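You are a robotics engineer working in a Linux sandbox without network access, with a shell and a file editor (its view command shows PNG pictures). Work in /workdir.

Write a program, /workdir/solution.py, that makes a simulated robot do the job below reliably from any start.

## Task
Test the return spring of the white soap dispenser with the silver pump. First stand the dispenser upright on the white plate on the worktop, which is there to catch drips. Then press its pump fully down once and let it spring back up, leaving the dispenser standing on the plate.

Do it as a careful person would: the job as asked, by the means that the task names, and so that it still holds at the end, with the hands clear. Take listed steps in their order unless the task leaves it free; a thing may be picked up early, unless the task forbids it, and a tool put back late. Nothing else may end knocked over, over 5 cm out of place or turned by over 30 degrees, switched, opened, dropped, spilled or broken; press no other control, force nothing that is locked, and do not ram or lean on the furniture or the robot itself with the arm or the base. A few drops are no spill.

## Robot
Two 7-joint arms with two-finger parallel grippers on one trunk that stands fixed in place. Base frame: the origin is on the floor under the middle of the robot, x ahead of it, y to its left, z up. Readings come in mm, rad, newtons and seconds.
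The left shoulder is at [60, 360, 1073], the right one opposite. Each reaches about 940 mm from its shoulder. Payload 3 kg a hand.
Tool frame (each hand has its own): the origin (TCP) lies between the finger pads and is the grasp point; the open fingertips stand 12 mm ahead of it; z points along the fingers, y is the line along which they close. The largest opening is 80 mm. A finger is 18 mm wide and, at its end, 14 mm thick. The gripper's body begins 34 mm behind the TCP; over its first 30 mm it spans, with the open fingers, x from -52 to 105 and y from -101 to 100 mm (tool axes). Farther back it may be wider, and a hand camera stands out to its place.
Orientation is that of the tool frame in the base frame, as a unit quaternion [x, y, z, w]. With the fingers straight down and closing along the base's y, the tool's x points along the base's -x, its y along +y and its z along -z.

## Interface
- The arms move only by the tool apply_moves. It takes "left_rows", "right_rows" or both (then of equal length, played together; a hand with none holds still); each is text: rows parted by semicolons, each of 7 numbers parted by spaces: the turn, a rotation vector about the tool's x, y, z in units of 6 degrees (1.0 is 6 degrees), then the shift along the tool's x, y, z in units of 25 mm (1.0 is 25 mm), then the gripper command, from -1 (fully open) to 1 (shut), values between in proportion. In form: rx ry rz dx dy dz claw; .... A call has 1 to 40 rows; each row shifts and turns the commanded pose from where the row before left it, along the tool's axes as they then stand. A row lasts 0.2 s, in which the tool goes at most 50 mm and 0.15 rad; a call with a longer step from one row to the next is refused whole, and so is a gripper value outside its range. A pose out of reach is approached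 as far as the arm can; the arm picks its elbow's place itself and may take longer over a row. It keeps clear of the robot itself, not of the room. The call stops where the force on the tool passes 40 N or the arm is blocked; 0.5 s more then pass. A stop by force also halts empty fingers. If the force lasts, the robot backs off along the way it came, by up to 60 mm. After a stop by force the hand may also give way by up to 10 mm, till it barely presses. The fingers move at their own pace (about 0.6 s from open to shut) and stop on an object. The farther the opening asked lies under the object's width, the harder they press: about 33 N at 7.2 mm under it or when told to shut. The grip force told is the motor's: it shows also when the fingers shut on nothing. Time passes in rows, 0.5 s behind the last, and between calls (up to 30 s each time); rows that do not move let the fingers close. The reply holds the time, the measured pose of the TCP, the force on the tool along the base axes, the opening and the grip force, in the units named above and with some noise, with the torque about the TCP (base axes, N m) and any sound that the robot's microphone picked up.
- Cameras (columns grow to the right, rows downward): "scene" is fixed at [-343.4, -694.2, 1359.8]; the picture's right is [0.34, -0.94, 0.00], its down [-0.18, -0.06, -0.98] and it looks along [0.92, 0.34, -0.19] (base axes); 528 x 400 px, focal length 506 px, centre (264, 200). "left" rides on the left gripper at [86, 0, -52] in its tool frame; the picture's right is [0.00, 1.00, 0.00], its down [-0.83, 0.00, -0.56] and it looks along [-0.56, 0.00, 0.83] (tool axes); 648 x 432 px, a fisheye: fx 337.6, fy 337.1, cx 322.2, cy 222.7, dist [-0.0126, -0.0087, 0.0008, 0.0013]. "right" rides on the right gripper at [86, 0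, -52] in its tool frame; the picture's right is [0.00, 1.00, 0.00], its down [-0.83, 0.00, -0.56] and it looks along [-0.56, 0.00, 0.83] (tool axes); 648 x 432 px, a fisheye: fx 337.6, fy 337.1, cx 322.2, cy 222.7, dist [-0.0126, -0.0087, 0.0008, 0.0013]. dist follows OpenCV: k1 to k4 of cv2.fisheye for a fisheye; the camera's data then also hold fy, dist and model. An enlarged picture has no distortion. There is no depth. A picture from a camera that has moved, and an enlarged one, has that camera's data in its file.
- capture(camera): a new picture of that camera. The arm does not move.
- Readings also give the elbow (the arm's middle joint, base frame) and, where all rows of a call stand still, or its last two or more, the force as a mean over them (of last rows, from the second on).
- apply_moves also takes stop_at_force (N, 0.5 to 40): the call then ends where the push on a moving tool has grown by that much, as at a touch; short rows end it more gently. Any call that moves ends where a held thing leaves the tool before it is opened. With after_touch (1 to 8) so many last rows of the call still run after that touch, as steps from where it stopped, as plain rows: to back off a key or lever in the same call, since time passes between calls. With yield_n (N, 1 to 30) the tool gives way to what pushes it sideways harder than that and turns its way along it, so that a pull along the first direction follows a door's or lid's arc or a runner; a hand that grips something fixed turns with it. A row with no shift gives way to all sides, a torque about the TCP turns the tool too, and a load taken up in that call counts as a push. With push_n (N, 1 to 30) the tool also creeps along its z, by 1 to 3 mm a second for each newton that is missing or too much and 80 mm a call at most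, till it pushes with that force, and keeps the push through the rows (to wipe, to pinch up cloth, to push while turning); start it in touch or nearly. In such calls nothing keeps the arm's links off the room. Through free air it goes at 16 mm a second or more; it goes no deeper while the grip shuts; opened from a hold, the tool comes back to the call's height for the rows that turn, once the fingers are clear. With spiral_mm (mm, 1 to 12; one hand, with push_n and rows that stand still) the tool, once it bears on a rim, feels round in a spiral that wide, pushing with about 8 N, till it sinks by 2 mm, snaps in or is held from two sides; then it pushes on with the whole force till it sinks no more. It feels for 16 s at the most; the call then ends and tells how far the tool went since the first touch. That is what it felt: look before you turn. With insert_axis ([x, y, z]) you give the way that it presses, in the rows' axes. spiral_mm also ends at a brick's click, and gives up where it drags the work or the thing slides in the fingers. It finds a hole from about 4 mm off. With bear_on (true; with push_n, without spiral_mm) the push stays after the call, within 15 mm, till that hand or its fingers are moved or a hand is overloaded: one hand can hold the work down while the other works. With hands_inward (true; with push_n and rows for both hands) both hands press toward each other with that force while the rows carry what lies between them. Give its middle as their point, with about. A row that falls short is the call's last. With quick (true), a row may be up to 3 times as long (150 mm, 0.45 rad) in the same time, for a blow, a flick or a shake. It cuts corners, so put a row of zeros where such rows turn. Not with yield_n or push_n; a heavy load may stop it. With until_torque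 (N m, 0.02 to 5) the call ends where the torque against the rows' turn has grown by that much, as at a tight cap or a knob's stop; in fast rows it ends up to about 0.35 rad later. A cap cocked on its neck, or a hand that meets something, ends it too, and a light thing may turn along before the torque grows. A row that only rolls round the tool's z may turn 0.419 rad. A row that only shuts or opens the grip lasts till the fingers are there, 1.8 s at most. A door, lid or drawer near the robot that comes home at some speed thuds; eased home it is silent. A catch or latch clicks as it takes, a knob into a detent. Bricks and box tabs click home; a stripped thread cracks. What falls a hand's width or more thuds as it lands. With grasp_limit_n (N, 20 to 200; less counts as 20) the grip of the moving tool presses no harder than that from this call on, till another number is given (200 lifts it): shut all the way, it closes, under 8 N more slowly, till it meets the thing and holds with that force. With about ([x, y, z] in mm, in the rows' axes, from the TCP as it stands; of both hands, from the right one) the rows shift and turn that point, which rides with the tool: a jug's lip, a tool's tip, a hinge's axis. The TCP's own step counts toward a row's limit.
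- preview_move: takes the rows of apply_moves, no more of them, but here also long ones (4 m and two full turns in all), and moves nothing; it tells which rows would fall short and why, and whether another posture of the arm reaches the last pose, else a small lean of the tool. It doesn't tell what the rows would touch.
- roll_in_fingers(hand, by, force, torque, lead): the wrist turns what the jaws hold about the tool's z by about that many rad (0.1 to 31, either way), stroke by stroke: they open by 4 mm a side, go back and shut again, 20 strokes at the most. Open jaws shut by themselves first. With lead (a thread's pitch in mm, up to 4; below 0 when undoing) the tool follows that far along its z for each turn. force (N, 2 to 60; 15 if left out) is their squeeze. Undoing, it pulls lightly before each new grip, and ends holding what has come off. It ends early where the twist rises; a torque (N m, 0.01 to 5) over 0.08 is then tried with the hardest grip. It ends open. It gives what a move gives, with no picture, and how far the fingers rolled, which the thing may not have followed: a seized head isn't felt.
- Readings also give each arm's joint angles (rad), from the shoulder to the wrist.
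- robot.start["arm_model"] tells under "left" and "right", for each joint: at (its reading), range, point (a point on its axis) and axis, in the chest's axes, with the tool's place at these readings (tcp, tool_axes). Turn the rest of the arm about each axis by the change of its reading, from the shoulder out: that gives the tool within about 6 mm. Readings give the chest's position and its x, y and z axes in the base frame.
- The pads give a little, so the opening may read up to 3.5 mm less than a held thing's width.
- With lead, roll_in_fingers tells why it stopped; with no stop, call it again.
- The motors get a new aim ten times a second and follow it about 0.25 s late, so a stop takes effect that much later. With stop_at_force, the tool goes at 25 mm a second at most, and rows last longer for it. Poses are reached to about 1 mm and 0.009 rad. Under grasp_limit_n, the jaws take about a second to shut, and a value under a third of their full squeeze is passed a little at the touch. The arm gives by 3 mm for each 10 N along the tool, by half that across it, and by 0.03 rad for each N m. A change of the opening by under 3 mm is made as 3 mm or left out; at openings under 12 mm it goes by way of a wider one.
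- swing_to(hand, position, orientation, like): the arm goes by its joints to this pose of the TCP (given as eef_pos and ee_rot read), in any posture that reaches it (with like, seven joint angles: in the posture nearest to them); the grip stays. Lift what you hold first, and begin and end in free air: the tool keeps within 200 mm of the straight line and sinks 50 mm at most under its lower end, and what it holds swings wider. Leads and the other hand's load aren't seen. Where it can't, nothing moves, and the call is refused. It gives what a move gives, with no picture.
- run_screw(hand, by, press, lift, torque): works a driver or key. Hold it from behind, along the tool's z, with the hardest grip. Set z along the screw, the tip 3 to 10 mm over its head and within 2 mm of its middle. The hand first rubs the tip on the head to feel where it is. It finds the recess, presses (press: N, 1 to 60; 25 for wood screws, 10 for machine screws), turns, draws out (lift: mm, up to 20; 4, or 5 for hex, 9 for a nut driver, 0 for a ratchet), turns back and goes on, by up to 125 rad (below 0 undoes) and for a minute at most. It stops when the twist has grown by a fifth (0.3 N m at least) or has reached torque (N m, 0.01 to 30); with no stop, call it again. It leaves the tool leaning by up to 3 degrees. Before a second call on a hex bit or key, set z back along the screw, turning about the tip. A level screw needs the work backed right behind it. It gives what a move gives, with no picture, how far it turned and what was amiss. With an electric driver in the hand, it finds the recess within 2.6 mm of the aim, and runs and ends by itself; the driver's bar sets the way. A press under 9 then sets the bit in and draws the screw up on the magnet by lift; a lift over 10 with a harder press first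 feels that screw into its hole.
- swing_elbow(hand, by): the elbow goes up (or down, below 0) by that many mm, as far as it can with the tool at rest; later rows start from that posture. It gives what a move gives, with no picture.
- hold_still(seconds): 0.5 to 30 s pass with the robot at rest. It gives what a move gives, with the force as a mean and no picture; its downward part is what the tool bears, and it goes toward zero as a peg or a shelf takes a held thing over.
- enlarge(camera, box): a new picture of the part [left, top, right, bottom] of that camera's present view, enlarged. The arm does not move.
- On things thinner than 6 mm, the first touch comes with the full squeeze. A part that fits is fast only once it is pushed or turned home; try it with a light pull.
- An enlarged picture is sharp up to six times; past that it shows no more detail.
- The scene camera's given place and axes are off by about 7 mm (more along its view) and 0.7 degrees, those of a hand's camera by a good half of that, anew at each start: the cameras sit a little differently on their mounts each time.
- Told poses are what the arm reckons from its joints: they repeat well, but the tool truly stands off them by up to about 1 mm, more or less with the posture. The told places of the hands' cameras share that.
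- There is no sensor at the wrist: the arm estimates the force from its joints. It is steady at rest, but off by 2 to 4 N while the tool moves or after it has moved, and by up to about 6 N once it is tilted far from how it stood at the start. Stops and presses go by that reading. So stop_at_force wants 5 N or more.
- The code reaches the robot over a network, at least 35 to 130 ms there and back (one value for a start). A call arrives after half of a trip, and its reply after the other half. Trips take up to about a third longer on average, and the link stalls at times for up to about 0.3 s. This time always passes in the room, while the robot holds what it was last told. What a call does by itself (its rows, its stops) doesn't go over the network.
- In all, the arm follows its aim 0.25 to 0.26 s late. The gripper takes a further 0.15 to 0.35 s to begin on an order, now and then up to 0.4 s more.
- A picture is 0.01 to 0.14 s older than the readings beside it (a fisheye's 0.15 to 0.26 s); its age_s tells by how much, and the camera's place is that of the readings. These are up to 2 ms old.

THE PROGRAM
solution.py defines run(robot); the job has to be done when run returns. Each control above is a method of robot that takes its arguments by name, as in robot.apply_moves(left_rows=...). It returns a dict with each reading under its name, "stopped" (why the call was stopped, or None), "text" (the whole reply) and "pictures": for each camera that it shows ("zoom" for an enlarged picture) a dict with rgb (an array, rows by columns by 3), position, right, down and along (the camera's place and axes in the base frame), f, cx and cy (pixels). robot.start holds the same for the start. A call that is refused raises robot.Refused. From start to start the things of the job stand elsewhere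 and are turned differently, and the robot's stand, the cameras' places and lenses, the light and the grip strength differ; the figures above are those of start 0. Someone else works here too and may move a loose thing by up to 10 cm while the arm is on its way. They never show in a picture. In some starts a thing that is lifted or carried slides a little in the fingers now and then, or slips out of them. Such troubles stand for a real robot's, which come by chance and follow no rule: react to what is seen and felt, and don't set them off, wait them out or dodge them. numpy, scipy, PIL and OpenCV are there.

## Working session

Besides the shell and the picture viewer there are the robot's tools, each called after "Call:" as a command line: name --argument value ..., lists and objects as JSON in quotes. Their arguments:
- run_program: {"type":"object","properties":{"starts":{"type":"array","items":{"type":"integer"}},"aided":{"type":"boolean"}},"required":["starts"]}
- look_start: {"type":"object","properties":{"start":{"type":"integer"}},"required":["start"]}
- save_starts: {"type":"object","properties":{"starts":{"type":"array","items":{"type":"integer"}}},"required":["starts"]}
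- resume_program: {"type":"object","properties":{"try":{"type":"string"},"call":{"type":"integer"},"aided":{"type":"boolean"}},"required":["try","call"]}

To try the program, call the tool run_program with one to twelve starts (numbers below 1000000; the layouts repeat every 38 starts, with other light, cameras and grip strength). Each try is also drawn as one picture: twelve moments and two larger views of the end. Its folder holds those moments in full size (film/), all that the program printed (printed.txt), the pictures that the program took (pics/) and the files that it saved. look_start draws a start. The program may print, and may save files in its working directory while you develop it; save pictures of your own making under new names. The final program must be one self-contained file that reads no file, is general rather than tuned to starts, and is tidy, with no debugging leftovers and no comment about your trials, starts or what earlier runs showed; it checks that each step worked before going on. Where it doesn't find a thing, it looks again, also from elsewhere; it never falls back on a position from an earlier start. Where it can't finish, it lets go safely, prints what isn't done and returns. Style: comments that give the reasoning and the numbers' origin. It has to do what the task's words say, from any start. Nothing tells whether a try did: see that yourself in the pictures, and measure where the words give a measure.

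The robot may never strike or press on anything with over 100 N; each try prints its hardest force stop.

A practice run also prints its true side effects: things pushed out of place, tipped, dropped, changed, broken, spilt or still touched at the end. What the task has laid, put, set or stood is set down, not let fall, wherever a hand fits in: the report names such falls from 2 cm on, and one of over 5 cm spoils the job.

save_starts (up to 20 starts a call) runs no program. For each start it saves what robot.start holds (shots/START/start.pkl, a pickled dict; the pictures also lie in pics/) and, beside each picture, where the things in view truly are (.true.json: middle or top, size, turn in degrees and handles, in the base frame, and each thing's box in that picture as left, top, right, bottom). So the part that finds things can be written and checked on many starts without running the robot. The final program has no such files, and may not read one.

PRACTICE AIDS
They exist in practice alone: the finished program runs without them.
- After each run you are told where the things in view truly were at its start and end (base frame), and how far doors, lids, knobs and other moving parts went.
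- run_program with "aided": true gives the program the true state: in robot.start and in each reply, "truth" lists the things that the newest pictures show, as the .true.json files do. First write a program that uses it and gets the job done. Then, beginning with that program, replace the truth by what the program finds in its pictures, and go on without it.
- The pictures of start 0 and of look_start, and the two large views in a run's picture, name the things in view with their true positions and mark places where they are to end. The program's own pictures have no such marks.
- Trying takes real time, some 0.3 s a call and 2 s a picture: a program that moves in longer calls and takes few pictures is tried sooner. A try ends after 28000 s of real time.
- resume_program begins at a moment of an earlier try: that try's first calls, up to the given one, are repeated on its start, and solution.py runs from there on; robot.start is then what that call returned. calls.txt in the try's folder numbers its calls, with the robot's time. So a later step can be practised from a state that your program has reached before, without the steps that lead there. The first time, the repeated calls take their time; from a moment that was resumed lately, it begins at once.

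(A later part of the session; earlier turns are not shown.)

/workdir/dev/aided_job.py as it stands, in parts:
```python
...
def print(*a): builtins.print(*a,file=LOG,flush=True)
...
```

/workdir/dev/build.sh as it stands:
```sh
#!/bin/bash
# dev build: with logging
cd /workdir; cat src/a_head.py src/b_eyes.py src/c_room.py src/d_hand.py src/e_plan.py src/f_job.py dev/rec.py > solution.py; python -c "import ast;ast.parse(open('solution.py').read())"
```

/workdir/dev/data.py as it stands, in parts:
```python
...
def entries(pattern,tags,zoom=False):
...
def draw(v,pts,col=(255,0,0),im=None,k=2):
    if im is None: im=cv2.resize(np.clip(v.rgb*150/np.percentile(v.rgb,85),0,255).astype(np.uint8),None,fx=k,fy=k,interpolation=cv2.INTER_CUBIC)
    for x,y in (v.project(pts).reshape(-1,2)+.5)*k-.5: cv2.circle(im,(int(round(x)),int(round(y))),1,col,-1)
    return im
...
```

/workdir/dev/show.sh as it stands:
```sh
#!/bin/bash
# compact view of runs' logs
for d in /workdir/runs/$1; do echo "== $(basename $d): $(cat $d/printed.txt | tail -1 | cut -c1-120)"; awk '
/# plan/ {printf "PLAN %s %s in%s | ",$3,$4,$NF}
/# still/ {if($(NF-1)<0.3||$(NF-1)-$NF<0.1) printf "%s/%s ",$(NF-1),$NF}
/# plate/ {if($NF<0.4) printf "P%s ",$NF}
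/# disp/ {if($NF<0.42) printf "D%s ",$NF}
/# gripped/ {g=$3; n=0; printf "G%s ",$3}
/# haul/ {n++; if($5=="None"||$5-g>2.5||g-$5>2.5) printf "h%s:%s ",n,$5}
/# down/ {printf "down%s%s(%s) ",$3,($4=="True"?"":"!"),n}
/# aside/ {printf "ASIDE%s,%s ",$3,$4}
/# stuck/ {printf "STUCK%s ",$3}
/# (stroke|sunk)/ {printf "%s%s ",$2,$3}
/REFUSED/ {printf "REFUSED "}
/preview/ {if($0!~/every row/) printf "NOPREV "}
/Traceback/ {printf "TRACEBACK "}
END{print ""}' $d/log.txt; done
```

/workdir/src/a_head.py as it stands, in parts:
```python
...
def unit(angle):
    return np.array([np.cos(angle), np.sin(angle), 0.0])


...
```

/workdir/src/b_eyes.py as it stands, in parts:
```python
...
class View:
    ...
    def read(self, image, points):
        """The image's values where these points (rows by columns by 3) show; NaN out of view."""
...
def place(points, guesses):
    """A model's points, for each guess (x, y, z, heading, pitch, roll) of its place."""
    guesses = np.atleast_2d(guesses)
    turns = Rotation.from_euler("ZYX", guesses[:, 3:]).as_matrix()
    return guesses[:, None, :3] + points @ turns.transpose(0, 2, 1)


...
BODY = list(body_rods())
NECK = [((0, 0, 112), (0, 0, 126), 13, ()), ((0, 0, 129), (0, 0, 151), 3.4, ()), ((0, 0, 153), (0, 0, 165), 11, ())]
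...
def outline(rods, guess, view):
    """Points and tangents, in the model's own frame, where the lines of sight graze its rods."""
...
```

Call:
run_program --starts '[54,55,57]' --aided true

```text
start 54: the program ran to its end; ended at 284 s after 189 calls; force stops 0; side effects: none; picture: runs/019_start54/film.png
truly, at the start (base frame, mm): soap dispenser middle [507.0, -621.0, 974.0], turned -6.0 degrees; side plate middle [516.0, 250.0, 919.0], turned -174.0 degrees; soap pump middle [506.0, -633.0, 1067.0], slid to -0.0 (shut 0.0, open 13.0); hob power key middle [560.0, -378.0, 916.0], slid to -0.0 (shut 0.0, open 2.0); front left ring key middle [560.0, -48.0, 916.0], slid to -0.0 (shut 0.0, open 2.0); hob plus key middle [560.0, -318.0, 916.0], slid to -0.0 (shut 0.0, open 2.0); front right ring key middle [560.0, -98.0, 916.0], slid to -0.0 (shut 0.0, open 2.0)
truly, at the end (base frame, mm): soap dispenser middle [516.0, 253.0, 981.0], turned 99.0 degrees; side plate middle [516.0, 250.0, 919.0], turned -174.0 degrees; soap pump middle [528.0, 255.0, 1074.0], slid to -0.0 (shut 0.0, open 13.0); hob power key middle [560.0, -378.0, 916.0], slid to -0.0 (shut 0.0, open 2.0); microwave power dial middle [642.0, 598.0, 1497.0], turned to 120.0 degrees (shut 0.0, open 120.0); hob plus key middle [560.0, -318.0, 916.0], slid to -0.0 (shut 0.0, open 2.0); hob minus key middle [560.0, -278.0, 916.0], slid to -0.0 (shut 0.0, open 2.0)
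truly, parts that move: soap pump slides from 0 (shut) to 13 (open) mm: -0 at the start, -0 to 13 on the way, -0 at the end; hob power key slides from 0 (shut) to 2 (open) mm: -0 at the start, -0 to -0 on the way, -0 at the end; front left ring key slides from 0 (shut) to 2 (open) mm: -0 at the start, -0 to -0 on the way, -0 at the end; hob plus key slides from 0 (shut) to 2 (open) mm: -0 at the start, -0 to -0 on the way, -0 at the end; front right ring key slides from 0 (shut) to 2 (open) mm: -0 at the start, -0 to -0 on the way, -0 at the end; hob minus key slides from 0 (shut) to 2 (open) mm: -0 at the start, -0 to -0 on the way, -0 at the end; kettle lid turns from 0 (shut) to 80 (open) degrees: -0 at the start, -0 to -0 on the way, -0 at the end; cutlery drawer slides from 0 (shut) to 404 (open) mm: 0 at the start, 0 to 0 on the way, 0 at the end
Done: the dispenser stands on the plate; its pump was pressed once and sprang back.

start 55: the program ran to its end; ended at 294 s after 191 calls; force stops 0; side effects: none; picture: runs/019_start55/film.png
truly, at the start (base frame, mm): soap dispenser middle [784.0, -663.0, 974.0], turned -164.0 degrees; side plate middle [629.0, 143.0, 919.0], turned -92.0 degrees; soap pump middle [781.0, -652.0, 1067.0], slid to -0.0 (shut 0.0, open 13.0)
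truly, at the end (base frame, mm): soap dispenser middle [625.0, 143.0, 981.0], turned -93.0 degrees; side plate middle [629.0, 143.0, 919.0], turned -92.0 degrees; soap pump middle [614.0, 144.0, 1074.0], slid to -0.0 (shut 0.0, open 13.0)
truly, parts that move: soap pump slides from 0 (shut) to 13 (open) mm: -0 at the start, -0 to 13 on the way, -0 at the end; kettle lid turns from 0 (shut) to 80 (open) degrees: -0 at the start, -0 to -0 on the way, -0 at the end; hob power key slides from 0 (shut) to 2 (open) mm: -0 at the start, -0 to -0 on the way, -0 at the end; hob plus key slides from 0 (shut) to 2 (open) mm: -0 at the start, -0 to -0 on the way, -0 at the end; cutlery drawer slides from 0 (shut) to 404 (open) mm: 0 at the start, 0 to 0 on the way, 0 at the end; hob minus key slides from 0 (shut) to 2 (open) mm: -0 at the start, -0 to -0 on the way, -0 at the end; oven temperature dial turns from 0 (shut) to 250 (open) degrees: 0 at the start, 0 to 0 on the way, 0 at the end; spare socket switch turns from 0 (shut) to 16 (open) degrees: 0 at the start, 0 to 0 on the way, 0 at the end
Done: the dispenser stands on the plate; its pump was pressed once and sprang back.

start 57: the program ran to its end; ended at 286 s after 192 calls; force stops 0; side effects: none; picture: runs/019_start57/film.png
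truly, at the start (base frame, mm): soap dispenser middle [693.0, -680.0, 974.0], turned 70.0 degrees; side plate middle [566.0, 179.0, 919.0], turned 168.0 degrees; soap pump middle [704.0, -684.0, 1067.0], slid to -0.0 (shut 0.0, open 13.0); hob power key middle [610.0, -428.0, 916.0], slid to -0.0 (shut 0.0, open 2.0); hob plus key middle [610.0, -368.0, 916.0], slid to -0.0 (shut 0.0, open 2.0)
truly, at the end (base frame, mm): soap dispenser middle [563.0, 178.0, 981.0], turned 92.0 degrees; side plate middle [566.0, 179.0, 919.0], turned 168.0 degrees; soap pump middle [575.0, 179.0, 1074.0], slid to -0.0 (shut 0.0, open 13.0)
truly, parts that move: soap pump slides from 0 (shut) to 13 (open) mm: -0 at the start, -0 to 13 on the way, -0 at the end; hob power key slides from 0 (shut) to 2 (open) mm: -0 at the start, -0 to -0 on the way, -0 at the end; hob plus key slides from 0 (shut) to 2 (open) mm: -0 at the start, -0 to -0 on the way, -0 at the end; kettle lid turns from 0 (shut) to 80 (open) degrees: -0 at the start, -0 to -0 on the way, -0 at the end; fridge door turns from 0 (shut) to 112 (open) degrees: 0 at the start, 0 to 0 on the way, 0 at the end; cutlery drawer slides from 0 (shut) to 404 (open) mm: 0 at the start, 0 to 0 on the way, 0 at the end; hob minus key slides from 0 (shut) to 2 (open) mm: -0 at the start, -0 to -0 on the way, -0 at the end; left browning dial turns from 0 (shut) to 180 (open) degrees: 60 at the start, 60 to 60 on the way, 60 at the end
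Done: the dispenser stands on the plate; its pump was pressed once and sprang back.
```

```bash
cd /workdir && dev/show.sh '019*' | cut -c1-900; grep -h -E "# (fake|moved)" runs/019*/log.txt | cut -c1-200
```

```text
== 019_start54: Done: the dispenser stands on the plate; its pump was pressed once and sprang back.
PLAN right17 0.21 in45.00 | G1.75 ASIDE26,0.00 down1.31(27) PLAN right17 0.11 in45.00 | G-0.50 down-0.03(10) P0.37 stroke13.24 sunk-2.00 P0.35 D0.40 
== 019_start55: Done: the dispenser stands on the plate; its pump was pressed once and sprang back.
PLAN right17 0.39 in20.00 | G1.25 ASIDE23,0.00 down1.16(24) PLAN right17 0.14 in45.00 | G1.00 down-0.32(11) P0.39 stroke13.34 sunk-1.00 D0.40 
== 019_start57: Done: the dispenser stands on the plate; its pump was pressed once and sprang back.
PLAN right17 0.44 in45.00 | G1.75 ASIDE27,0.25 down0.31(28) PLAN right17 0.06 in45.00 | G0.50 down-0.84(8) P0.38 stroke13.14 sunk0.00 P0.35 
  # fake [-51.22, -47.71, 0.0]
  # moved (array([573.10568356, 281.14386122, 917.        ]), np.float64(0.12305666193297936)) (array([469.03901689, 197.05497233, 917.        ]), np.float64(0.0008856377386183454))
  # fake [0.0, 0.0, 0.0]
  # moved (array([516.48449493, 246.7836545 , 917.        ]), np.float64(0.15886401406810466)) (array([516.12893937, 246.40587673, 917.        ]), np.float64(0.16358123298939695))
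  # fake [0.0, 0.0, 0.0]
  # fake [0.0, 0.0, 0.0]
  # fake [-4.99, -69.82, 0.0]
  # moved (array([628.9148005 , 142.59004915, 917.        ]), np.float64(0.27370451642245525)) (array([637.42591161,  72.61227138, 917.        ]), np.float64(0.025921953594309304))
  # fake [0.0, 0.0, 0.0]
  # moved (array([628.87604081, 142.93216802, 917.        ]), np.float64(0.15732901801887575)) (array([628.49826303, 141.08772357, 917.        ]), np.float64(0.15651500031438914))
  # fake [0.0, 0.0, 0.0]
  # fake [0.0, 0.0, 0.0]
  # fake [-18.09, 67.62, 0.0]
  # moved (array([565.60484827, 178.21740223, 917.        ]), np.float64(0.1253996352432693)) (array([563.7381816 , 257.86184667, 917.        ]), np.float64(0.018005152578478192))
  # fake [0.0, 0.0, 0.0]
  # moved (array([565.50148909, 177.87166579, 917.        ]), np.float64(0.1805807846272245)) (array([565.87926687, 176.76055468, 917.        ]), np.float64(0.18580304126801456))
  # fake [0.0, 0.0, 0.0]
  # fake [0.0, 0.0, 0.0]
```

```bash
cd /workdir/dev && cat > t_pump.py <<'EOF'
import re,glob,ast,numpy as np
for d in sorted(glob.glob('/workdir/runs/01[2-9]*')+glob.glob('/workdir/runs/0[2-9]*')):
    try: T=open(d+'/log.txt').read().split('\n')
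    except Exception: continue
    R=[]
    for l in T:
        if '# prepress' in l: R=[]
        if '# stroke' in l: 
            F=np.array([r[0] for r in R[3:]]); F=F-F[0]
            print(d[-11:],' '.join(f'{f:.0f}' for f in np.linalg.norm(F,axis=1)[3:]),'| side',np.linalg.norm(F[:,:2],axis=1).max().round(),'tilt',max(r[1] for r in R)); break
        m=re.match(r'\d+ apply .* F (\[.*?\]) gap .*D \[.*?\] \S+ (\S+) P',l)
        if m: R.append((ast.literal_eval(m[1]),m[2]))
EOF
python t_pump.py
```

```text
012_start39 5 7 7 10 12 13 14 16 18 20 22 25 28 | side 4.0 tilt 0
012_start51 3 4 6 7 8 9 10 12 13 15 17 19 24 | side 3.0 tilt 0
012_start56 3 5 6 7 9 10 12 14 15 17 19 20 24 26 | side 3.0 tilt 0
012_start60 1 4 6 6 7 8 9 10 13 13 14 18 20 24 | side 2.0 tilt 0
/013_start1 3 4 5 6 8 10 11 12 13 15 17 22 | side 3.0 tilt 0
013_start49 4 5 8 9 11 13 14 17 18 21 22 26 31 | side 7.0 tilt 0
013_start50 3 5 6 8 10 11 13 14 16 17 19 21 26 30 | side 6.0 tilt 0
013_start78 2 4 6 8 8 9 11 12 13 15 18 22 | side 4.0 tilt 0
013_start79 4 4 6 9 11 13 14 16 18 20 21 25 30 | side 6.0 tilt 0
015_start40 2 5 6 8 11 12 13 15 16 18 20 22 26 30 | side 6.0 tilt 0
015_start41 0 3 4 7 8 9 11 14 15 16 18 22 26 | side 3.0 tilt 0
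015_start47 2 3 5 7 9 12 13 15 18 19 22 26 30 | side 2.0 tilt 0
015_start78 5 5 7 8 10 10 12 14 14 16 20 24 | side 4.0 tilt 0
016_start42 3 4 6 8 9 10 11 14 16 17 19 19 21 24 27 | side 3.0 tilt 0
016_start43 3 4 5 7 9 10 12 13 15 18 22 27 | side 3.0 tilt 0
016_start44 2 4 6 7 8 9 11 12 14 16 17 20 24 | side 5.0 tilt 0
016_start45 4 5 7 8 10 11 14 15 17 17 18 20 22 27 | side 5.0 tilt 0
016_start46 3 4 6 7 9 10 12 13 14 16 18 19 22 25 | side 4.0 tilt 0
016_start52 2 5 6 8 10 11 13 15 17 18 20 21 24 27 | side 5.0 tilt 0
017_start48 3 5 7 7 9 12 13 15 16 18 22 25 29 | side 4.0 tilt 0
017_start53 5 6 7 9 10 12 13 14 16 17 19 20 23 26 30 | side 4.0 tilt 0
019_start54 3 5 7 8 10 11 13 14 16 17 20 23 27 | side 8.0 tilt 0
019_start55 2 3 5 7 8 10 12 13 14 15 17 20 22 26 | side 5.0 tilt 0
019_start57 2 3 4 6 9 9 10 11 13 14 17 21 25 | side 7.0 tilt 0
```

```bash
cd /workdir && sed -i '/note("moved"/d' src/b_eyes.py && dev/build.sh
```

```text
(no output)
```

Call:
run_program --starts '[123,124,125,126,127,132,134,136,139]' --aided true

```text
start 123: the program ran to its end; ended at 236 s after 151 calls; force stops 0; side effects: none; picture: runs/020_start123/film.png
truly, at the start (base frame, mm): soap dispenser middle [886.0, 46.0, 974.0], turned 80.0 degrees; side plate middle [313.0, 614.0, 919.0], turned -166.0 degrees; soap pump middle [898.0, 44.0, 1067.0], slid to -0.0 (shut 0.0, open 13.0); front left ring key middle [465.0, 397.0, 916.0], slid to -0.0 (shut 0.0, open 2.0); front right ring key middle [501.0, 362.0, 916.0], slid to -0.0 (shut 0.0, open 2.0); back left ring key middle [536.0, 327.0, 916.0], slid to -0.0 (shut 0.0, open 2.0); hob power key middle [699.0, 164.0, 916.0], slid to -0.0 (shut 0.0, open 2.0); hob plus key middle [656.0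, 206.0, 916.0], slid to -0.0 (shut 0.0, open 2.0)
truly, at the end (base frame, mm): soap dispenser middle [312.0, 618.0, 981.0], turned -160.0 degrees; side plate middle [313.0, 614.0, 919.0], turned -166.0 degrees; soap pump middle [308.0, 629.0, 1074.0], slid to -0.0 (shut 0.0, open 13.0); front left ring key middle [465.0, 397.0, 916.0], slid to -0.0 (shut 0.0, open 2.0); front right ring key middle [501.0, 362.0, 916.0], slid to -0.0 (shut 0.0, open 2.0); back left ring key middle [536.0, 327.0, 916.0], slid to -0.0 (shut 0.0, open 2.0); back right ring key middle [571.0, 291.0, 916.0], slid to -0.0 (shut 0.0, open 2.0)
truly, parts that move: soap pump slides from 0 (shut) to 13 (open) mm: -0 at the start, -0 to 13 on the way, -0 at the end; front left ring key slides from 0 (shut) to 2 (open) mm: -0 at the start, -0 to -0 on the way, -0 at the end; front right ring key slides from 0 (shut) to 2 (open) mm: -0 at the start, -0 to -0 on the way, -0 at the end; back left ring key slides from 0 (shut) to 2 (open) mm: -0 at the start, -0 to -0 on the way, -0 at the end; hob power key slides from 0 (shut) to 2 (open) mm: -0 at the start, -0 to -0 on the way, -0 at the end; hob plus key slides from 0 (shut) to 2 (open) mm: -0 at the start, -0 to -0 on the way, -0 at the end; kettle lid turns from 0 (shut) to 80 (open) degrees: -0 at the start, -0 to -0 on the way, -0 at the end; back right ring key slides from 0 (shut) to 2 (open) mm: -0 at the start, -0 to -0 on the way, -0 at the end
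Done: the dispenser stands on the plate; its pump was pressed once and sprang back.

start 124: the program ran to its end; ended at 347 s after 208 calls; force stops 0; side effects: none; picture: runs/020_start124/film.png
truly, at the start (base frame, mm): soap dispenser middle [904.0, 158.0, 974.0], turned 39.0 degrees; side plate middle [170.0, 729.0, 919.0], turned -44.0 degrees; soap pump middle [912.0, 148.0, 1067.0], slid to -0.0 (shut 0.0, open 13.0); front left ring key middle [465.0, 397.0, 916.0], slid to -0.0 (shut 0.0, open 2.0); front right ring key middle [501.0, 362.0, 916.0], slid to -0.0 (shut 0.0, open 2.0)
truly, at the end (base frame, mm): soap dispenser middle [169.0, 730.0, 981.0], turned 139.0 degrees; side plate middle [170.0, 729.0, 919.0], turned -44.0 degrees; soap pump middle [177.0, 739.0, 1074.0], slid to -0.0 (shut 0.0, open 13.0); front left ring key middle [465.0, 397.0, 916.0], slid to -0.0 (shut 0.0, open 2.0); front right ring key middle [501.0, 362.0, 916.0], slid to -0.0 (shut 0.0, open 2.0); back left ring key middle [536.0, 327.0, 916.0], slid to -0.0 (shut 0.0, open 2.0); back right ring key middle [571.0, 291.0, 916.0], slid to -0.0 (shut 0.0, open 2.0)
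truly, parts that move: soap pump slides from 0 (shut) to 13 (open) mm: -0 at the start, -0 to 13 on the way, -0 at the end; front left ring key slides from 0 (shut) to 2 (open) mm: -0 at the start, -0 to -0 on the way, -0 at the end; front right ring key slides from 0 (shut) to 2 (open) mm: -0 at the start, -0 to -0 on the way, -0 at the end; kettle lid turns from 0 (shut) to 80 (open) degrees: -0 at the start, -0 to -0 on the way, -0 at the end; back left ring key slides from 0 (shut) to 2 (open) mm: -0 at the start, -0 to -0 on the way, -0 at the end; back right ring key slides from 0 (shut) to 2 (open) mm: -0 at the start, -0 to -0 on the way, -0 at the end; hob power key slides from 0 (shut) to 2 (open) mm: -0 at the start, -0 to -0 on the way, -0 at the end; hob plus key slides from 0 (shut) to 2 (open) mm: -0 at the start, -0 to -0 on the way, -0 at the end
Done: the dispenser stands on the plate; its pump was pressed once and sprang back.

start 125: the program ran to its end; ended at 400 s after 248 calls; force stops 0; side effects: none; picture: runs/020_start125/film.png
truly, at the start (base frame, mm): soap dispenser middle [859.0, -81.0, 974.0], turned 66.0 degrees; side plate middle [142.0, 698.0, 919.0], turned 88.0 degrees; soap pump middle [870.0, -86.0, 1067.0], slid to -0.0 (shut 0.0, open 13.0); back left ring key middle [501.0, 362.0, 916.0], slid to -0.0 (shut 0.0, open 2.0); front right ring key middle [465.0, 397.0, 916.0], slid to -0.0 (shut 0.0, open 2.0); back right ring key middle [536.0, 327.0, 916.0], slid to -0.0 (shut 0.0, open 2.0); front left ring key middle [430.0, 433.0, 916.0], slid to -0.0 (shut 0.0, open 2.0); hob minus key middle [593.0, 270.0, 916.0], slid to -0.0 (shut 0.0, open 2.0); hob plus key middle [621.0, 242.0,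 916.0], slid to -0.0 (shut 0.0, open 2.0); hob power key middle [663.0, 199.0, 916.0], slid to -0.0 (shut 0.0, open 2.0)
truly, at the end (base frame, mm): soap dispenser middle [139.0, 695.0, 981.0], turned 142.0 degrees; side plate middle [142.0, 698.0, 919.0], turned 88.0 degrees; soap pump middle [147.0, 705.0, 1074.0], slid to -0.0 (shut 0.0, open 13.0); front left ring key middle [430.0, 433.0, 916.0], slid to -0.0 (shut 0.0, open 2.0); front right ring key middle [465.0, 397.0, 916.0], slid to -0.0 (shut 0.0, open 2.0); back left ring key middle [501.0, 362.0, 916.0], slid to -0.0 (shut 0.0, open 2.0); back right ring key middle [536.0, 327.0, 916.0], slid to -0.0 (shut 0.0, open 2.0)
truly, parts that move: soap pump slides from 0 (shut) to 13 (open) mm: -0 at the start, -0 to 13 on the way, -0 at the end; back left ring key slides from 0 (shut) to 2 (open) mm: -0 at the start, -0 to -0 on the way, -0 at the end; front right ring key slides from 0 (shut) to 2 (open) mm: -0 at the start, -0 to -0 on the way, -0 at the end; back right ring key slides from 0 (shut) to 2 (open) mm: -0 at the start, -0 to -0 on the way, -0 at the end; front left ring key slides from 0 (shut) to 2 (open) mm: -0 at the start, -0 to -0 on the way, -0 at the end; hob minus key slides from 0 (shut) to 2 (open) mm: -0 at the start, -0 to -0 on the way, -0 at the end; hob plus key slides from 0 (shut) to 2 (open) mm: -0 at the start, -0 to -0 on the way, -0 at the end; hob power key slides from 0 (shut) to 2 (open) mm: -0 at the start, -0 to -0 on the way, -0 at the end
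Done: the dispenser stands on the plate; its pump was pressed once and sprang back.

start 126: the program ran to its end; ended at 244 s after 157 calls; force stops 0; side effects: none; picture: runs/020_start126/film.png
truly, at the start (base frame, mm): soap dispenser middle [908.0, 100.0, 974.0], turned 81.0 degrees; side plate middle [262.0, 747.0, 919.0], turned 67.0 degrees; soap pump middle [920.0, 98.0, 1067.0], slid to -0.0 (shut 0.0, open 13.0); front left ring key middle [501.0, 433.0, 916.0], slid to -0.0 (shut 0.0, open 2.0); front right ring key middle [536.0, 397.0, 916.0], slid to -0.0 (shut 0.0, open 2.0)
truly, at the end (base frame, mm): soap dispenser middle [264.0, 747.0, 981.0], turned -143.0 degrees; side plate middle [262.0, 747.0, 919.0], turned 67.0 degrees; soap pump middle [257.0, 757.0, 1074.0], slid to -0.0 (shut 0.0, open 13.0); front left ring key middle [501.0, 433.0, 916.0], slid to -0.0 (shut 0.0, open 2.0); front right ring key middle [536.0, 397.0, 916.0], slid to -0.0 (shut 0.0, open 2.0); back left ring key middle [571.0, 362.0, 916.0], slid to -0.0 (shut 0.0, open 2.0)
truly, parts that move: soap pump slides from 0 (shut) to 13 (open) mm: -0 at the start, -0 to 13 on the way, -0 at the end; front left ring key slides from 0 (shut) to 2 (open) mm: -0 at the start, -0 to -0 on the way, -0 at the end; front right ring key slides from 0 (shut) to 2 (open) mm: -0 at the start, -0 to -0 on the way, -0 at the end; kettle lid turns from 0 (shut) to 80 (open) degrees: -0 at the start, -0 to -0 on the way, -0 at the end; back left ring key slides from 0 (shut) to 2 (open) mm: -0 at the start, -0 to -0 on the way, -0 at the end; back right ring key slides from 0 (shut) to 2 (open) mm: -0 at the start, -0 to -0 on the way, -0 at the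 end; hob minus key slides from 0 (shut) to 2 (open) mm: -0 at the start, -0 to -0 on the way, -0 at the end; hob plus key slides from 0 (shut) to 2 (open) mm: -0 at the start, -0 to -0 on the way, -0 at the end
Done: the dispenser stands on the plate; its pump was pressed once and sprang back.

start 127: the program ran to its end; ended at 229 s after 157 calls; force stops 0; side effects: none; picture: runs/020_start127/film.png
truly, at the start (base frame, mm): soap dispenser middle [612.0, -488.0, 974.0], turned -118.0 degrees; side plate middle [634.0, 456.0, 919.0], turned 87.0 degrees; soap pump middle [601.0, -483.0, 1067.0], slid to -0.0 (shut 0.0, open 13.0); front left ring key middle [560.0, 2.0, 916.0], slid to -0.0 (shut 0.0, open 2.0); front right ring key middle [560.0, -48.0, 916.0], slid to -0.0 (shut 0.0, open 2.0); back left ring key middle [560.0, -98.0, 916.0], slid to -0.0 (shut 0.0, open 2.0); spice cupboard door middle [713.0, -580.0, 1703.0], turned to 0.0 degrees (shut 0.0, open 88.0); back right ring key middle [560.0, -148.0, 916.0], slid to -0.0 (shut 0.0, open 2.0)
truly, at the end (base frame, mm): soap dispenser middle [634.0, 459.0, 981.0], turned -105.0 degrees; side plate middle [634.0, 456.0, 919.0], turned 87.0 degrees; soap pump middle [623.0, 462.0, 1074.0], slid to -0.0 (shut 0.0, open 13.0); hob power key middle [560.0, -328.0, 916.0], slid to -0.0 (shut 0.0, open 2.0); hob plus key middle [560.0, -268.0, 916.0], slid to -0.0 (shut 0.0, open 2.0)
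truly, parts that move: soap pump slides from 0 (shut) to 13 (open) mm: -0 at the start, -0 to 13 on the way, -0 at the end; front left ring key slides from 0 (shut) to 2 (open) mm: -0 at the start, -0 to -0 on the way, -0 at the end; front right ring key slides from 0 (shut) to 2 (open) mm: -0 at the start, -0 to -0 on the way, -0 at the end; back left ring key slides from 0 (shut) to 2 (open) mm: -0 at the start, -0 to -0 on the way, -0 at the end; spice cupboard door turns from 0 (shut) to 88 (open) degrees: 0 at the start, 0 to 0 on the way, 0 at the end; back right ring key slides from 0 (shut) to 2 (open) mm: -0 at the start, -0 to -0 on the way, -0 at the end; hob power key slides from 0 (shut) to 2 (open) mm: -0 at the start, -0 to -0 on the way, -0 at the end; hob plus key slides from 0 (shut) to 2 (open) mm: -0 at the start, -0 to -0 on the way, -0 at the end
Done: the dispenser stands on the plate; its pump was pressed once and sprang back.

start 132: the program ran to its end; ended at 402 s after 245 calls; force stops 0; side effects: none; picture: runs/020_start132/film.png
truly, at the start (base frame, mm): soap dispenser middle [617.0, -761.0, 974.0], turned -116.0 degrees; side plate middle [726.0, 325.0, 919.0], turned 147.0 degrees; soap pump middle [606.0, -756.0, 1067.0], slid to -0.0 (shut 0.0, open 13.0); front left ring key middle [660.0, -48.0, 916.0], slid to -0.0 (shut 0.0, open 2.0); front right ring key middle [660.0, -98.0, 916.0], slid to -0.0 (shut 0.0, open 2.0); back left ring key middle [660.0, -148.0, 916.0], slid to -0.0 (shut 0.0, open 2.0); back right ring key middle [660.0, -198.0, 916.0], slid to -0.0 (shut 0.0, open 2.0)
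truly, at the end (base frame, mm): soap dispenser middle [720.0, 321.0, 981.0], turned 31.0 degrees; side plate middle [726.0, 325.0, 919.0], turned 147.0 degrees; soap pump middle [726.0, 311.0, 1074.0], slid to -0.0 (shut 0.0, open 13.0)
truly, parts that move: soap pump slides from 0 (shut) to 13 (open) mm: -0 at the start, -0 to 13 on the way, -0 at the end; front left ring key slides from 0 (shut) to 2 (open) mm: -0 at the start, -0 to -0 on the way, -0 at the end; front right ring key slides from 0 (shut) to 2 (open) mm: -0 at the start, -0 to -0 on the way, -0 at the end; back left ring key slides from 0 (shut) to 2 (open) mm: -0 at the start, -0 to -0 on the way, -0 at the end; back right ring key slides from 0 (shut) to 2 (open) mm: -0 at the start, -0 to -0 on the way, -0 at the end; kettle lid turns from 0 (shut) to 80 (open) degrees: -0 at the start, -0 to -0 on the way, -0 at the end; microwave time dial turns from 0 (shut) to 240 (open) degrees: 0 at the start, 0 to 0 on the way, 0 at the end; hob power key slides from 0 (shut) to 2 (open) mm: -0 at the start, -0 to -0 on the way, -0 at the end
Done: the dispenser stands on the plate; its pump was pressed once and sprang back.

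start 134: the program ran to its end; ended at 303 s after 186 calls; force stops 0; side effects: none; picture: runs/020_start134/film.png
truly, at the start (base frame, mm): soap dispenser middle [884.0, 63.0, 974.0], turned 71.0 degrees; side plate middle [269.0, 664.0, 919.0], turned 58.0 degrees; soap pump middle [895.0, 59.0, 1067.0], slid to -0.0 (shut 0.0, open 13.0); front left ring key middle [465.0, 398.0, 916.0], slid to -0.0 (shut 0.0, open 2.0); front right ring key middle [500.0, 362.0, 916.0], slid to -0.0 (shut 0.0, open 2.0); back left ring key middle [536.0, 327.0, 916.0], slid to -0.0 (shut 0.0, open 2.0); back right ring key middle [571.0, 292.0, 916.0], slid to -0.0 (shut 0.0, open 2.0)
truly, at the end (base frame, mm): soap dispenser middle [268.0, 664.0, 981.0], turned 120.0 degrees; side plate middle [269.0, 664.0, 919.0], turned 58.0 degrees; soap pump middle [279.0, 670.0, 1074.0], slid to -0.0 (shut 0.0, open 13.0); front left ring key middle [465.0, 398.0, 916.0], slid to -0.0 (shut 0.0, open 2.0); front right ring key middle [500.0, 362.0, 916.0], slid to -0.0 (shut 0.0, open 2.0); back left ring key middle [536.0, 327.0, 916.0], slid to -0.0 (shut 0.0, open 2.0); back right ring key middle [571.0, 292.0, 916.0], slid to -0.0 (shut 0.0, open 2.0)
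truly, parts that move: soap pump slides from 0 (shut) to 13 (open) mm: -0 at the start, -0 to 13 on the way, -0 at the end; front left ring key slides from 0 (shut) to 2 (open) mm: -0 at the start, -0 to -0 on the way, -0 at the end; front right ring key slides from 0 (shut) to 2 (open) mm: -0 at the start, -0 to -0 on the way, -0 at the end; back left ring key slides from 0 (shut) to 2 (open) mm: -0 at the start, -0 to -0 on the way, -0 at the end; back right ring key slides from 0 (shut) to 2 (open) mm: -0 at the start, -0 to -0 on the way, -0 at the end; kettle lid turns from 0 (shut) to 80 (open) degrees: -0 at the start, -0 to -0 on the way, -0 at the end; hob power key slides from 0 (shut) to 2 (open) mm: -0 at the start, -0 to -0 on the way, -0 at the end; hob plus key slides from 0 (shut) to 2 (open) mm: -0 at the start, -0 to -0 on the way, -0 at the end
Done: the dispenser stands on the plate; its pump was pressed once and sprang back.

start 136: the program ran to its end; ended at 222 s after 152 calls; force stops 0; side effects: none; picture: runs/020_start136/film.png
truly, at the start (base frame, mm): soap dispenser middle [725.0, -491.0, 974.0], turned 7.0 degrees; side plate middle [669.0, 447.0, 919.0], turned -164.0 degrees; soap pump middle [726.0, -503.0, 1067.0], slid to -0.0 (shut 0.0, open 13.0); hob power key middle [560.0, -328.0, 916.0], slid to -0.0 (shut 0.0, open 2.0); hob plus key middle [560.0, -268.0, 916.0], slid to -0.0 (shut 0.0, open 2.0); hob minus key middle [560.0, -228.0, 916.0], slid to -0.0 (shut 0.0, open 2.0); back right ring key middle [560.0, -148.0, 916.0], slid to -0.0 (shut 0.0, open 2.0)
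truly, at the end (base frame, mm): soap dispenser middle [671.0, 444.0, 981.0], turned 73.0 degrees; side plate middle [669.0, 447.0, 919.0], turned -164.0 degrees; soap pump middle [682.0, 440.0, 1074.0], slid to -0.0 (shut 0.0, open 13.0); hob power key middle [560.0, -328.0, 916.0], slid to -0.0 (shut 0.0, open 2.0); hob plus key middle [560.0, -268.0, 916.0], slid to -0.0 (shut 0.0, open 2.0)
truly, parts that move: soap pump slides from 0 (shut) to 13 (open) mm: -0 at the start, -0 to 13 on the way, -0 at the end; hob power key slides from 0 (shut) to 2 (open) mm: -0 at the start, -0 to -0 on the way, -0 at the end; hob plus key slides from 0 (shut) to 2 (open) mm: -0 at the start, -0 to -0 on the way, -0 at the end; hob minus key slides from 0 (shut) to 2 (open) mm: -0 at the start, -0 to -0 on the way, -0 at the end; back right ring key slides from 0 (shut) to 2 (open) mm: -0 at the start, -0 to -0 on the way, -0 at the end; kettle lid turns from 0 (shut) to 80 (open) degrees: -0 at the start, -0 to -0 on the way, -0 at the end; microwave time dial turns from 0 (shut) to 240 (open) degrees: 0 at the start, 0 to 0 on the way, 0 at the end; cutlery drawer slides from 0 (shut) to 404 (open) mm: 0 at the start, 0 to 0 on the way, 0 at the end
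Done: the dispenser stands on the plate; its pump was pressed once and sprang back.

start 139: the program ran to its end; ended at 333 s after 219 calls; force stops 0; side effects: none; picture: runs/020_start139/film.png
truly, at the start (base frame, mm): soap dispenser middle [639.0, -696.0, 974.0], turned -90.0 degrees; side plate middle [708.0, 373.0, 919.0], turned 99.0 degrees; soap pump middle [627.0, -696.0, 1067.0], slid to -0.0 (shut 0.0, open 13.0); front left ring key middle [610.0, -48.0, 916.0], slid to -0.0 (shut 0.0, open 2.0); front right ring key middle [610.0, -98.0, 916.0], slid to -0.0 (shut 0.0, open 2.0); back left ring key middle [610.0, -148.0, 916.0], slid to -0.0 (shut 0.0, open 2.0); back right ring key middle [610.0, -198.0, 916.0], slid to -0.0 (shut 0.0, open 2.0); hob minus key middle [610.0, -278.0, 916.0], slid to -0.0 (shut 0.0, open 2.0)
truly, at the end (base frame, mm): soap dispenser middle [705.0, 374.0, 981.0], turned 16.0 degrees; side plate middle [708.0, 373.0, 919.0], turned 99.0 degrees; soap pump middle [708.0, 363.0, 1074.0], slid to -0.0 (shut 0.0, open 13.0)
truly, parts that move: soap pump slides from 0 (shut) to 13 (open) mm: -0 at the start, -0 to 13 on the way, -0 at the end; front left ring key slides from 0 (shut) to 2 (open) mm: -0 at the start, -0 to -0 on the way, -0 at the end; front right ring key slides from 0 (shut) to 2 (open) mm: -0 at the start, -0 to -0 on the way, -0 at the end; back left ring key slides from 0 (shut) to 2 (open) mm: -0 at the start, -0 to -0 on the way, -0 at the end; back right ring key slides from 0 (shut) to 2 (open) mm: -0 at the start, -0 to -0 on the way, -0 at the end; hob minus key slides from 0 (shut) to 2 (open) mm: -0 at the start, -0 to -0 on the way, -0 at the end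; kettle lid turns from 0 (shut) to 80 (open) degrees: -0 at the start, -0 to -0 on the way, -0 at the end; hob power key slides from 0 (shut) to 2 (open) mm: -0 at the start, -0 to -0 on the way, -0 at the end
Done: the dispenser stands on the plate; its pump was pressed once and sprang back.
```

```bash
cd /workdir && dev/show.sh '020*' | cut -c1-900
```

```text
== 020_start123: Done: the dispenser stands on the plate; its pump was pressed once and sprang back.
D0.37 PLAN left17 4.54 in-65.00 | G0.25 down-0.43(3) D0.36 PLAN left17 2.38 in-65.00 | G1.00 down0.62(23) stroke13.24 sunk-1.00 
== 020_start124: Done: the dispenser stands on the plate; its pump was pressed once and sprang back.
PLAN left17 2.17 in-65.00 | 0.36/0.26 G-0.50 h1:10.75 ASIDE0,11.25 down3.12(1) D0.39 PLAN left17 2.19 in-65.00 | 0.19/0.37 D0.16 D0.39 PLAN left17 4.05 in20.00 | 0.32/0.25 G0.50 down-0.69(10) PLAN left17 2.07 in-65.00 | G0.50 down-1.72(19) stroke13.04 sunk-1.00 
== 020_start125: Done: the dispenser stands on the plate; its pump was pressed once and sprang back.
D0.24 D0.25 D0.30 PLAN right17 5.21 in20.00 | 0.35/0.28 G1.25 down0.06(18) PLAN left17 2.58 in-65.00 | G0.25 h3:15.00 ASIDE0,14.75 down-0.14(3) PLAN left17 5.65 in-65.00 | G-0.25 down-0.76(6) PLAN left17 2.53 in-65.00 | G1.00 down-1.22(19) stroke13.64 sunk1.00 
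== 020_start126: Done: the dispenser stands on the plate; its pump was pressed once and sprang back.
D0.35 PLAN left17 3.26 in-65.00 | G2.25 down1.47(6) PLAN left17 0.91 in-65.00 | G1.25 down-0.66(21) stroke13.34 sunk0.00 
== 020_start127: Done: the dispenser stands on the plate; its pump was pressed once and sprang back.
PLAN right17 3.66 in20.00 | G1.75 down0.87(16) PLAN left17 1.85 in-65.00 | G0.00 down-0.86(14) stroke13.19 sunk5.00 
== 020_start132: Done: the dispenser stands on the plate; its pump was pressed once and sprang back.
PLAN right17 2.09 in-15.00 | 0.41/0.37 0.29/0.17 G2.25 h4:None ASIDE0,20.51 down0.00(4) PLAN right17 2.08 in-15.00 | G1.75 h3:14.00 ASIDE0,12.25 down8.17(3) PLAN right17 2.95 in-15.00 | 0.31/0.25 D0.06 PLAN right17 2.76 in-15.00 | G4.00 down0.91(31) stroke13.64 sunk-2.00 
== 020_start134: Done: the dispenser stands on the plate; its pump was pressed once and sprang back.
D0.39 PLAN left17 5.12 in-15.00 | 0.10/0.29 D0.11 D0.21 D0.21 D0.20 D0.18 D0.09 PLAN right17 4.21 in20.00 | 0.42/0.33 G0.25 down-0.34(5) D0.39 PLAN left17 2.25 in-65.00 | G0.75 down-0.25(24) stroke13.44 sunk-2.00 
== 020_start136: Done: the dispenser stands on the plate; its pump was pressed once and sprang back.
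PLAN right17 3.42 in20.00 | G0.00 down-0.18(14) PLAN left17 1.47 in-65.00 | G0.00 down-1.52(13) 0.21/0.11 0.29/0.12 stroke13.79 sunk5.00 
== 020_start139: Done: the dispenser stands on the plate; its pump was pressed once and sprang back.
PLAN right17 4.07 in-40.00 | 0.43/0.35 G3.75 down-0.37(20) PLAN left17 1.44 in-40.00 | 0.02/0.41 D0.15 PLAN left17 1.29 in-15.00 | G0.50 h5:14.25 ASIDE7,13.75 down4.71(5) PLAN left17 1.32 in-15.00 | G1.75 down0.36(7) stroke13.39 sunk-2.00 
```

```bash
cd /workdir && awk '/# plan right17 2.95/{f=1} f{print} /# plate/{if(f)exit}' runs/020_start132/log.txt | grep -v captu | cut -c1-160 | head -30; awk '/# plan left17 5.12/{f=1} f{print} /# spout/{if(f)exit}' runs/020_start134/log.txt | grep -v -E "swing|apply" | cut -c1-120 | tail -22; cd dev; cat > t_v.py <<'EOF'
exec(open('/workdir/dev/data.py').read())
ims=[]
def show(e): 
    g=e['D']; pts=place(outline(BODY+NECK,g,e['view'])[0],g)[0][::3]
    ims.append(draw(e['view'],pts,k=.8)[::-1,::-1])
for e in entries('020_start136',('prepress','sunk')): show(e)
for e in list(entries('020_start134',('disp',)))[1:4]: show(e)
cv2.imwrite('/workdir/pics/z.png',np.vstack([np.hstack(ims[:3]),np.hstack(ims[3:6])])[...,::-1])
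EOF
python t_v.py
```

```text
  # plan right17 2.95 [724.97, 323.92, 917.0] -15.00
95 swing 173.9 r [574.6, -609.3, 1153.2] F [0.9, -0.3, -0.1] gap 80.0 | D [650.0, -680.0, 974.0] -102.0 0 P [726.0, 325.0] pump -0.0  
96 swing 176.9 r [591.5, -555.9, 1128.1] F [0.5, -1.8, -1.2] gap 80.0 | D [650.0, -680.0, 974.0] -102.0 0 P [726.0, 325.0] pump -0.0  
97 preview every row is in reach
  # close 0.33
  # still [650.5, -677.6, 910.0, -99.9, 0.0, 0.0] 0.43 0.20
99 apply 180.3 r [615.6, -569.7, 1096.4] F [-0.9, -0.3, 0.2] gap 80.0 | D [650.0, -680.0, 974.0] -102.0 0 P [726.0, 325.0] pump -0.0  
  # close 0.67
  # still [650.5, -678.7, 910.0, -99.9, 0.0, 0.0] 0.42 0.19
101 apply 183.6 r [639.2, -588.1, 1065.4] F [-0.7, 1.2, 0.1] gap 80.0 | D [650.0, -680.0, 974.0] -102.0 0 P [726.0, 325.0] pump -0.0  
  # close 1
  # still [651.0, -681.4, 910.0, -99.9, 0.0, 0.0] 0.42 0.26
103 apply 186.8 r [663.8, -607.1, 1034.4] F [1.3, -1.5, 0.0] gap 80.0 | D [650.0, -680.0, 974.0] -102.0 0 P [726.0, 325.0] pump -0.0  
  # close 1.43
  # still [657.4, -679.3, 910.0, -99.9, 0.0, 0.0] 0.31 0.25
105 apply 189.4 r [666.4, -628.9, 1017.8] F [0.3, 1.4, -1.3] gap 80.0 | D [650.0, -680.0, 974.0] -102.0 0 P [726.0, 325.0] pump -0.0  
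  # close 2
  # still [650.5, -681.4, 910.0, -99.9, 0.0, 0.0] 0.34 0.16
107 apply 192.6 r [653.6, -664.8, 995.3] F [1.5, 1.0, -1.2] gap 80.0 | D [637.0, -705.0, 974.0] -80.0 0 P [726.0, 325.0] pump -0.0  
108 apply 195.0 r [654.1, -665.0, 995.4] F [0.7, 1.4, -1.6] gap 0.0 | D [628.0, -727.0, 974.0] -68.0 0 P [726.0, 325.0] pump -0.0  
109 apply 197.3 r [654.1, -665.0, 995.4] F [0.8, 1.4, -1.6] gap 80.0 | D [628.0, -727.0, 974.0] -68.0 0 P [726.0, 325.0] pump -0.0  
110 apply 199.9 r [664.8, -606.6, 1033.6] F [-1.5, 0.0, -1.1] gap 80.0 | D [628.0, -727.0, 974.0] -68.0 0 P [726.0, 325.0] pump -0.0  
111 apply 202.3 r [589.9, -556.4, 1127.7] F [-1.0, -2.3, -1.9] gap 80.0 | D [628.0, -727.0, 974.0] -68.0 0 P [726.0, 325.0] pump -0.0  
112 swing 204.7 r [562.0, -591.7, 1149.8] F [0.7, -0.4, -0.7] gap 80.0 | D [628.0, -727.0, 974.0] -68.0 0 P [726.0, 325.0] pump -0.0  
113 swing 208.2 r [325.9, -406.7, 1270.3] F [1.8, -2.1, -0.4] gap 80.0 | D [628.0, -727.0, 974.0] -68.0 0 P [726.0, 325.0] pump -0.0  
114 swing 211.1 l [604.7, 275.6, 1229.5] F [0.8, -1.8, -0.5] gap 80.0 | D [628.0, -727.0, 974.0] -68.0 0 P [726.0, 325.0] pump -0.0  
  # plate [725.7, 322.45, 917.0] 0.70
  # close 0.67
  # still [886.2, 60.4, 910.0, -19.3, 0.0, 0.0] 0.39 0.22
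23 captu 48.9 l [783.8, 97.0, 1065.4] F [2.2, -0.3, 4.6] gap 80.2 | D [814.0, 6.0, 974.0] 69.0 0 P [269.0, 664.0] pump -
  # close 1
  # still [890.4, 53.0, 910.0, -19.3, 0.0, 0.0] 0.10 0.29
27 captu 57.9 l [177.9, 624.4, 1229.4] F [1.3, -0.1, 1.3] gap 80.2 | D [814.0, 6.0, 974.0] 69.0 0 P [269.0, 664.0] pump 
  # plate [265.86, 660.95, 917.0] 0.64
30 captu 64.6 l [692.7, 171.6, 1229.7] F [0.5, -0.9, 0.4] gap 80.2 | D [814.0, 6.0, 974.0] 69.0 0 P [269.0, 664.0] pump 
  # disp [877.1, 56.1, 910.0, -40.3, 0.0, 0.0] 0.11
  # disp [798.6, -13.4, 910.0, -42.9, 0.0, 0.0] 0.21
  # disp [798.3, -13.4, 910.0, -42.9, 0.0, 0.0] 0.21
  # disp [768.6, 16.1, 910.0, -43.8, 0.0, 0.0] 0.20
  # disp [811.4, -26.1, 910.0, -43.8, 0.0, 0.0] 0.18
32 captu 70.1 l [662.3, 91.3, 1230.2] F [1.9, -0.6, 3.0] gap 80.2 | D [814.0, 6.0, 974.0] 69.0 0 P [269.0, 664.0] pump -
  # disp [880.4, 64.1, 910.0, -17.2, 0.0, 0.0] 0.09
  # disp [813.8, 3.4, 910.0, -20.7, 0.0, 0.0] 0.44
33 enlar 70.1 l [662.3, 91.3, 1230.2] F [1.9, -0.6, 3.0] gap 80.2 | D [814.0, 6.0, 974.0] 69.0 0 P [269.0, 664.0] pump -
  # disp [815.0, 4.6, 910.0, -20.8, 0.0, 0.0] 0.58
35 captu 74.2 l [673.7, 117.0, 1230.4] F [1.2, -2.0, 2.6] gap 80.2 | D [814.0, 6.0, 974.0] 69.0 0 P [269.0, 664.0] pump 
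36 enlar 74.2 l [673.7, 117.0, 1230.4] F [1.2, -2.0, 2.6] gap 80.2 | D [814.0, 6.0, 974.0] 69.0 0 P [269.0, 664.0] pump 
  # still [814.5, 5.1, 910.0, -21.2, 0.0, 0.0] 0.54 0.16
  # spout [0.49, 0.0, 0.0, 0.01]
```

View /workdir/pics/z.png

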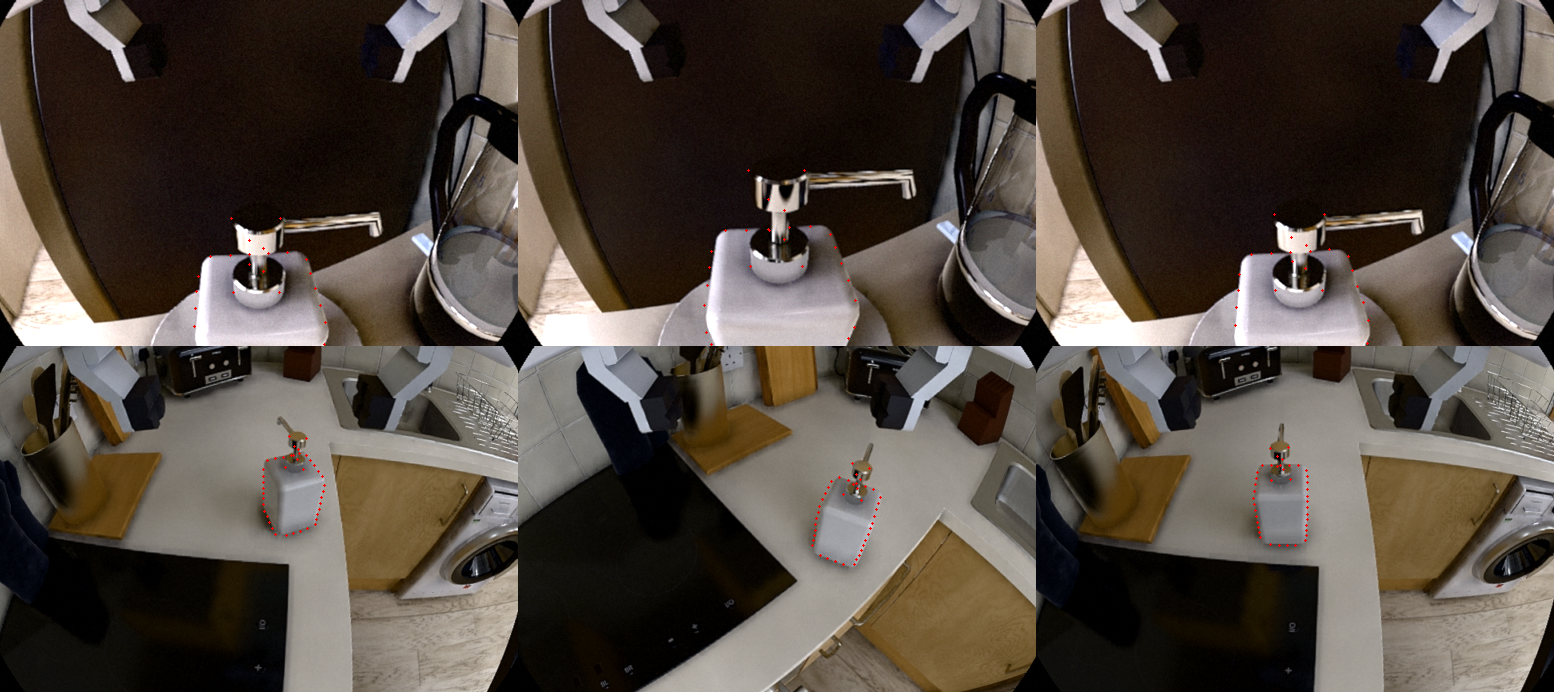

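```bash
cd /workdir/dev && cat > t_close2.py <<'EOF'
exec(open('/workdir/dev/data.py').read())
S=[];cur=None
for e in entries('0[12]*',('close',)):
    if e['name']<'015': continue
    sh=e['notes'][0][1]; 
    if len(e['notes'])<2: continue
    g,sc,riv=e['notes'][1][1:]
    if sh<0.4: S.append([])
    v=e['view']; v.rgb=v.rgb.astype(np.uint8); del v.log,v.grey
    S[-1].append(dict(name=e['name'],n=e['n'],share=sh,view=v,D=e['D'],g=g,sc=sc,riv=riv))
pickle.dump(S,open('/tmp/close.pkl','wb'))
for k in range(5):
    E=np.array([[(s[k]['g']-s[k]['D'])[:2]@unit(s[k]['g'][3]+a)[:2] for a in(0,np.pi/2)] for s in S if len(s)==5])
    print(k,len(E),'along',E[:,0].mean().round(1),E[:,0].std().round(1),np.abs(E[:,0]).max().round(1),'lat',E[:,1].std().round(1),np.sort(np.abs(E[:,1]))[-4:].round(1))
H=np.array([np.degrees((s[4]['g'][3]-s[4]['D'][3]+np.pi/4)%(np.pi/2)-np.pi/4) for s in S if len(s)==5]); print('head',H.std(),np.sort(np.abs(H))[-5:])
ims=[]
for s in S:
    if s[0]['name']=='020_start132' and 97<s[0]['n']<100:
        for e in s[2:]:
            v=e['view']; ims.append(draw(v,place(outline(BODY+NECK,e['g'],v)[0],e['g'])[0][::2],k=.8)[::-1,::-1])
cv2.imwrite('/workdir/pics/z.png',np.hstack(ims)[...,::-1])
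EOF
python t_close2.py
```

```text
0 69 along -1.4 2.5 6.8 lat 1.3 [2.6 2.6 2.7 3.2]
1 69 along -1.2 2.0 4.7 lat 1.3 [2.8 3.  3.2 3.7]
2 69 along -0.8 1.9 4.2 lat 1.3 [2.5 2.6 2.8 3.2]
3 69 along -0.3 1.7 4.8 lat 1.5 [2.4 2.5 2.8 7.2]
4 69 along -0.1 1.9 8.0 lat 1.3 [2.4 2.4 2.5 2.6]
head 0.922489537955629 [1.61 1.81 2.15 2.81 3.56]
```

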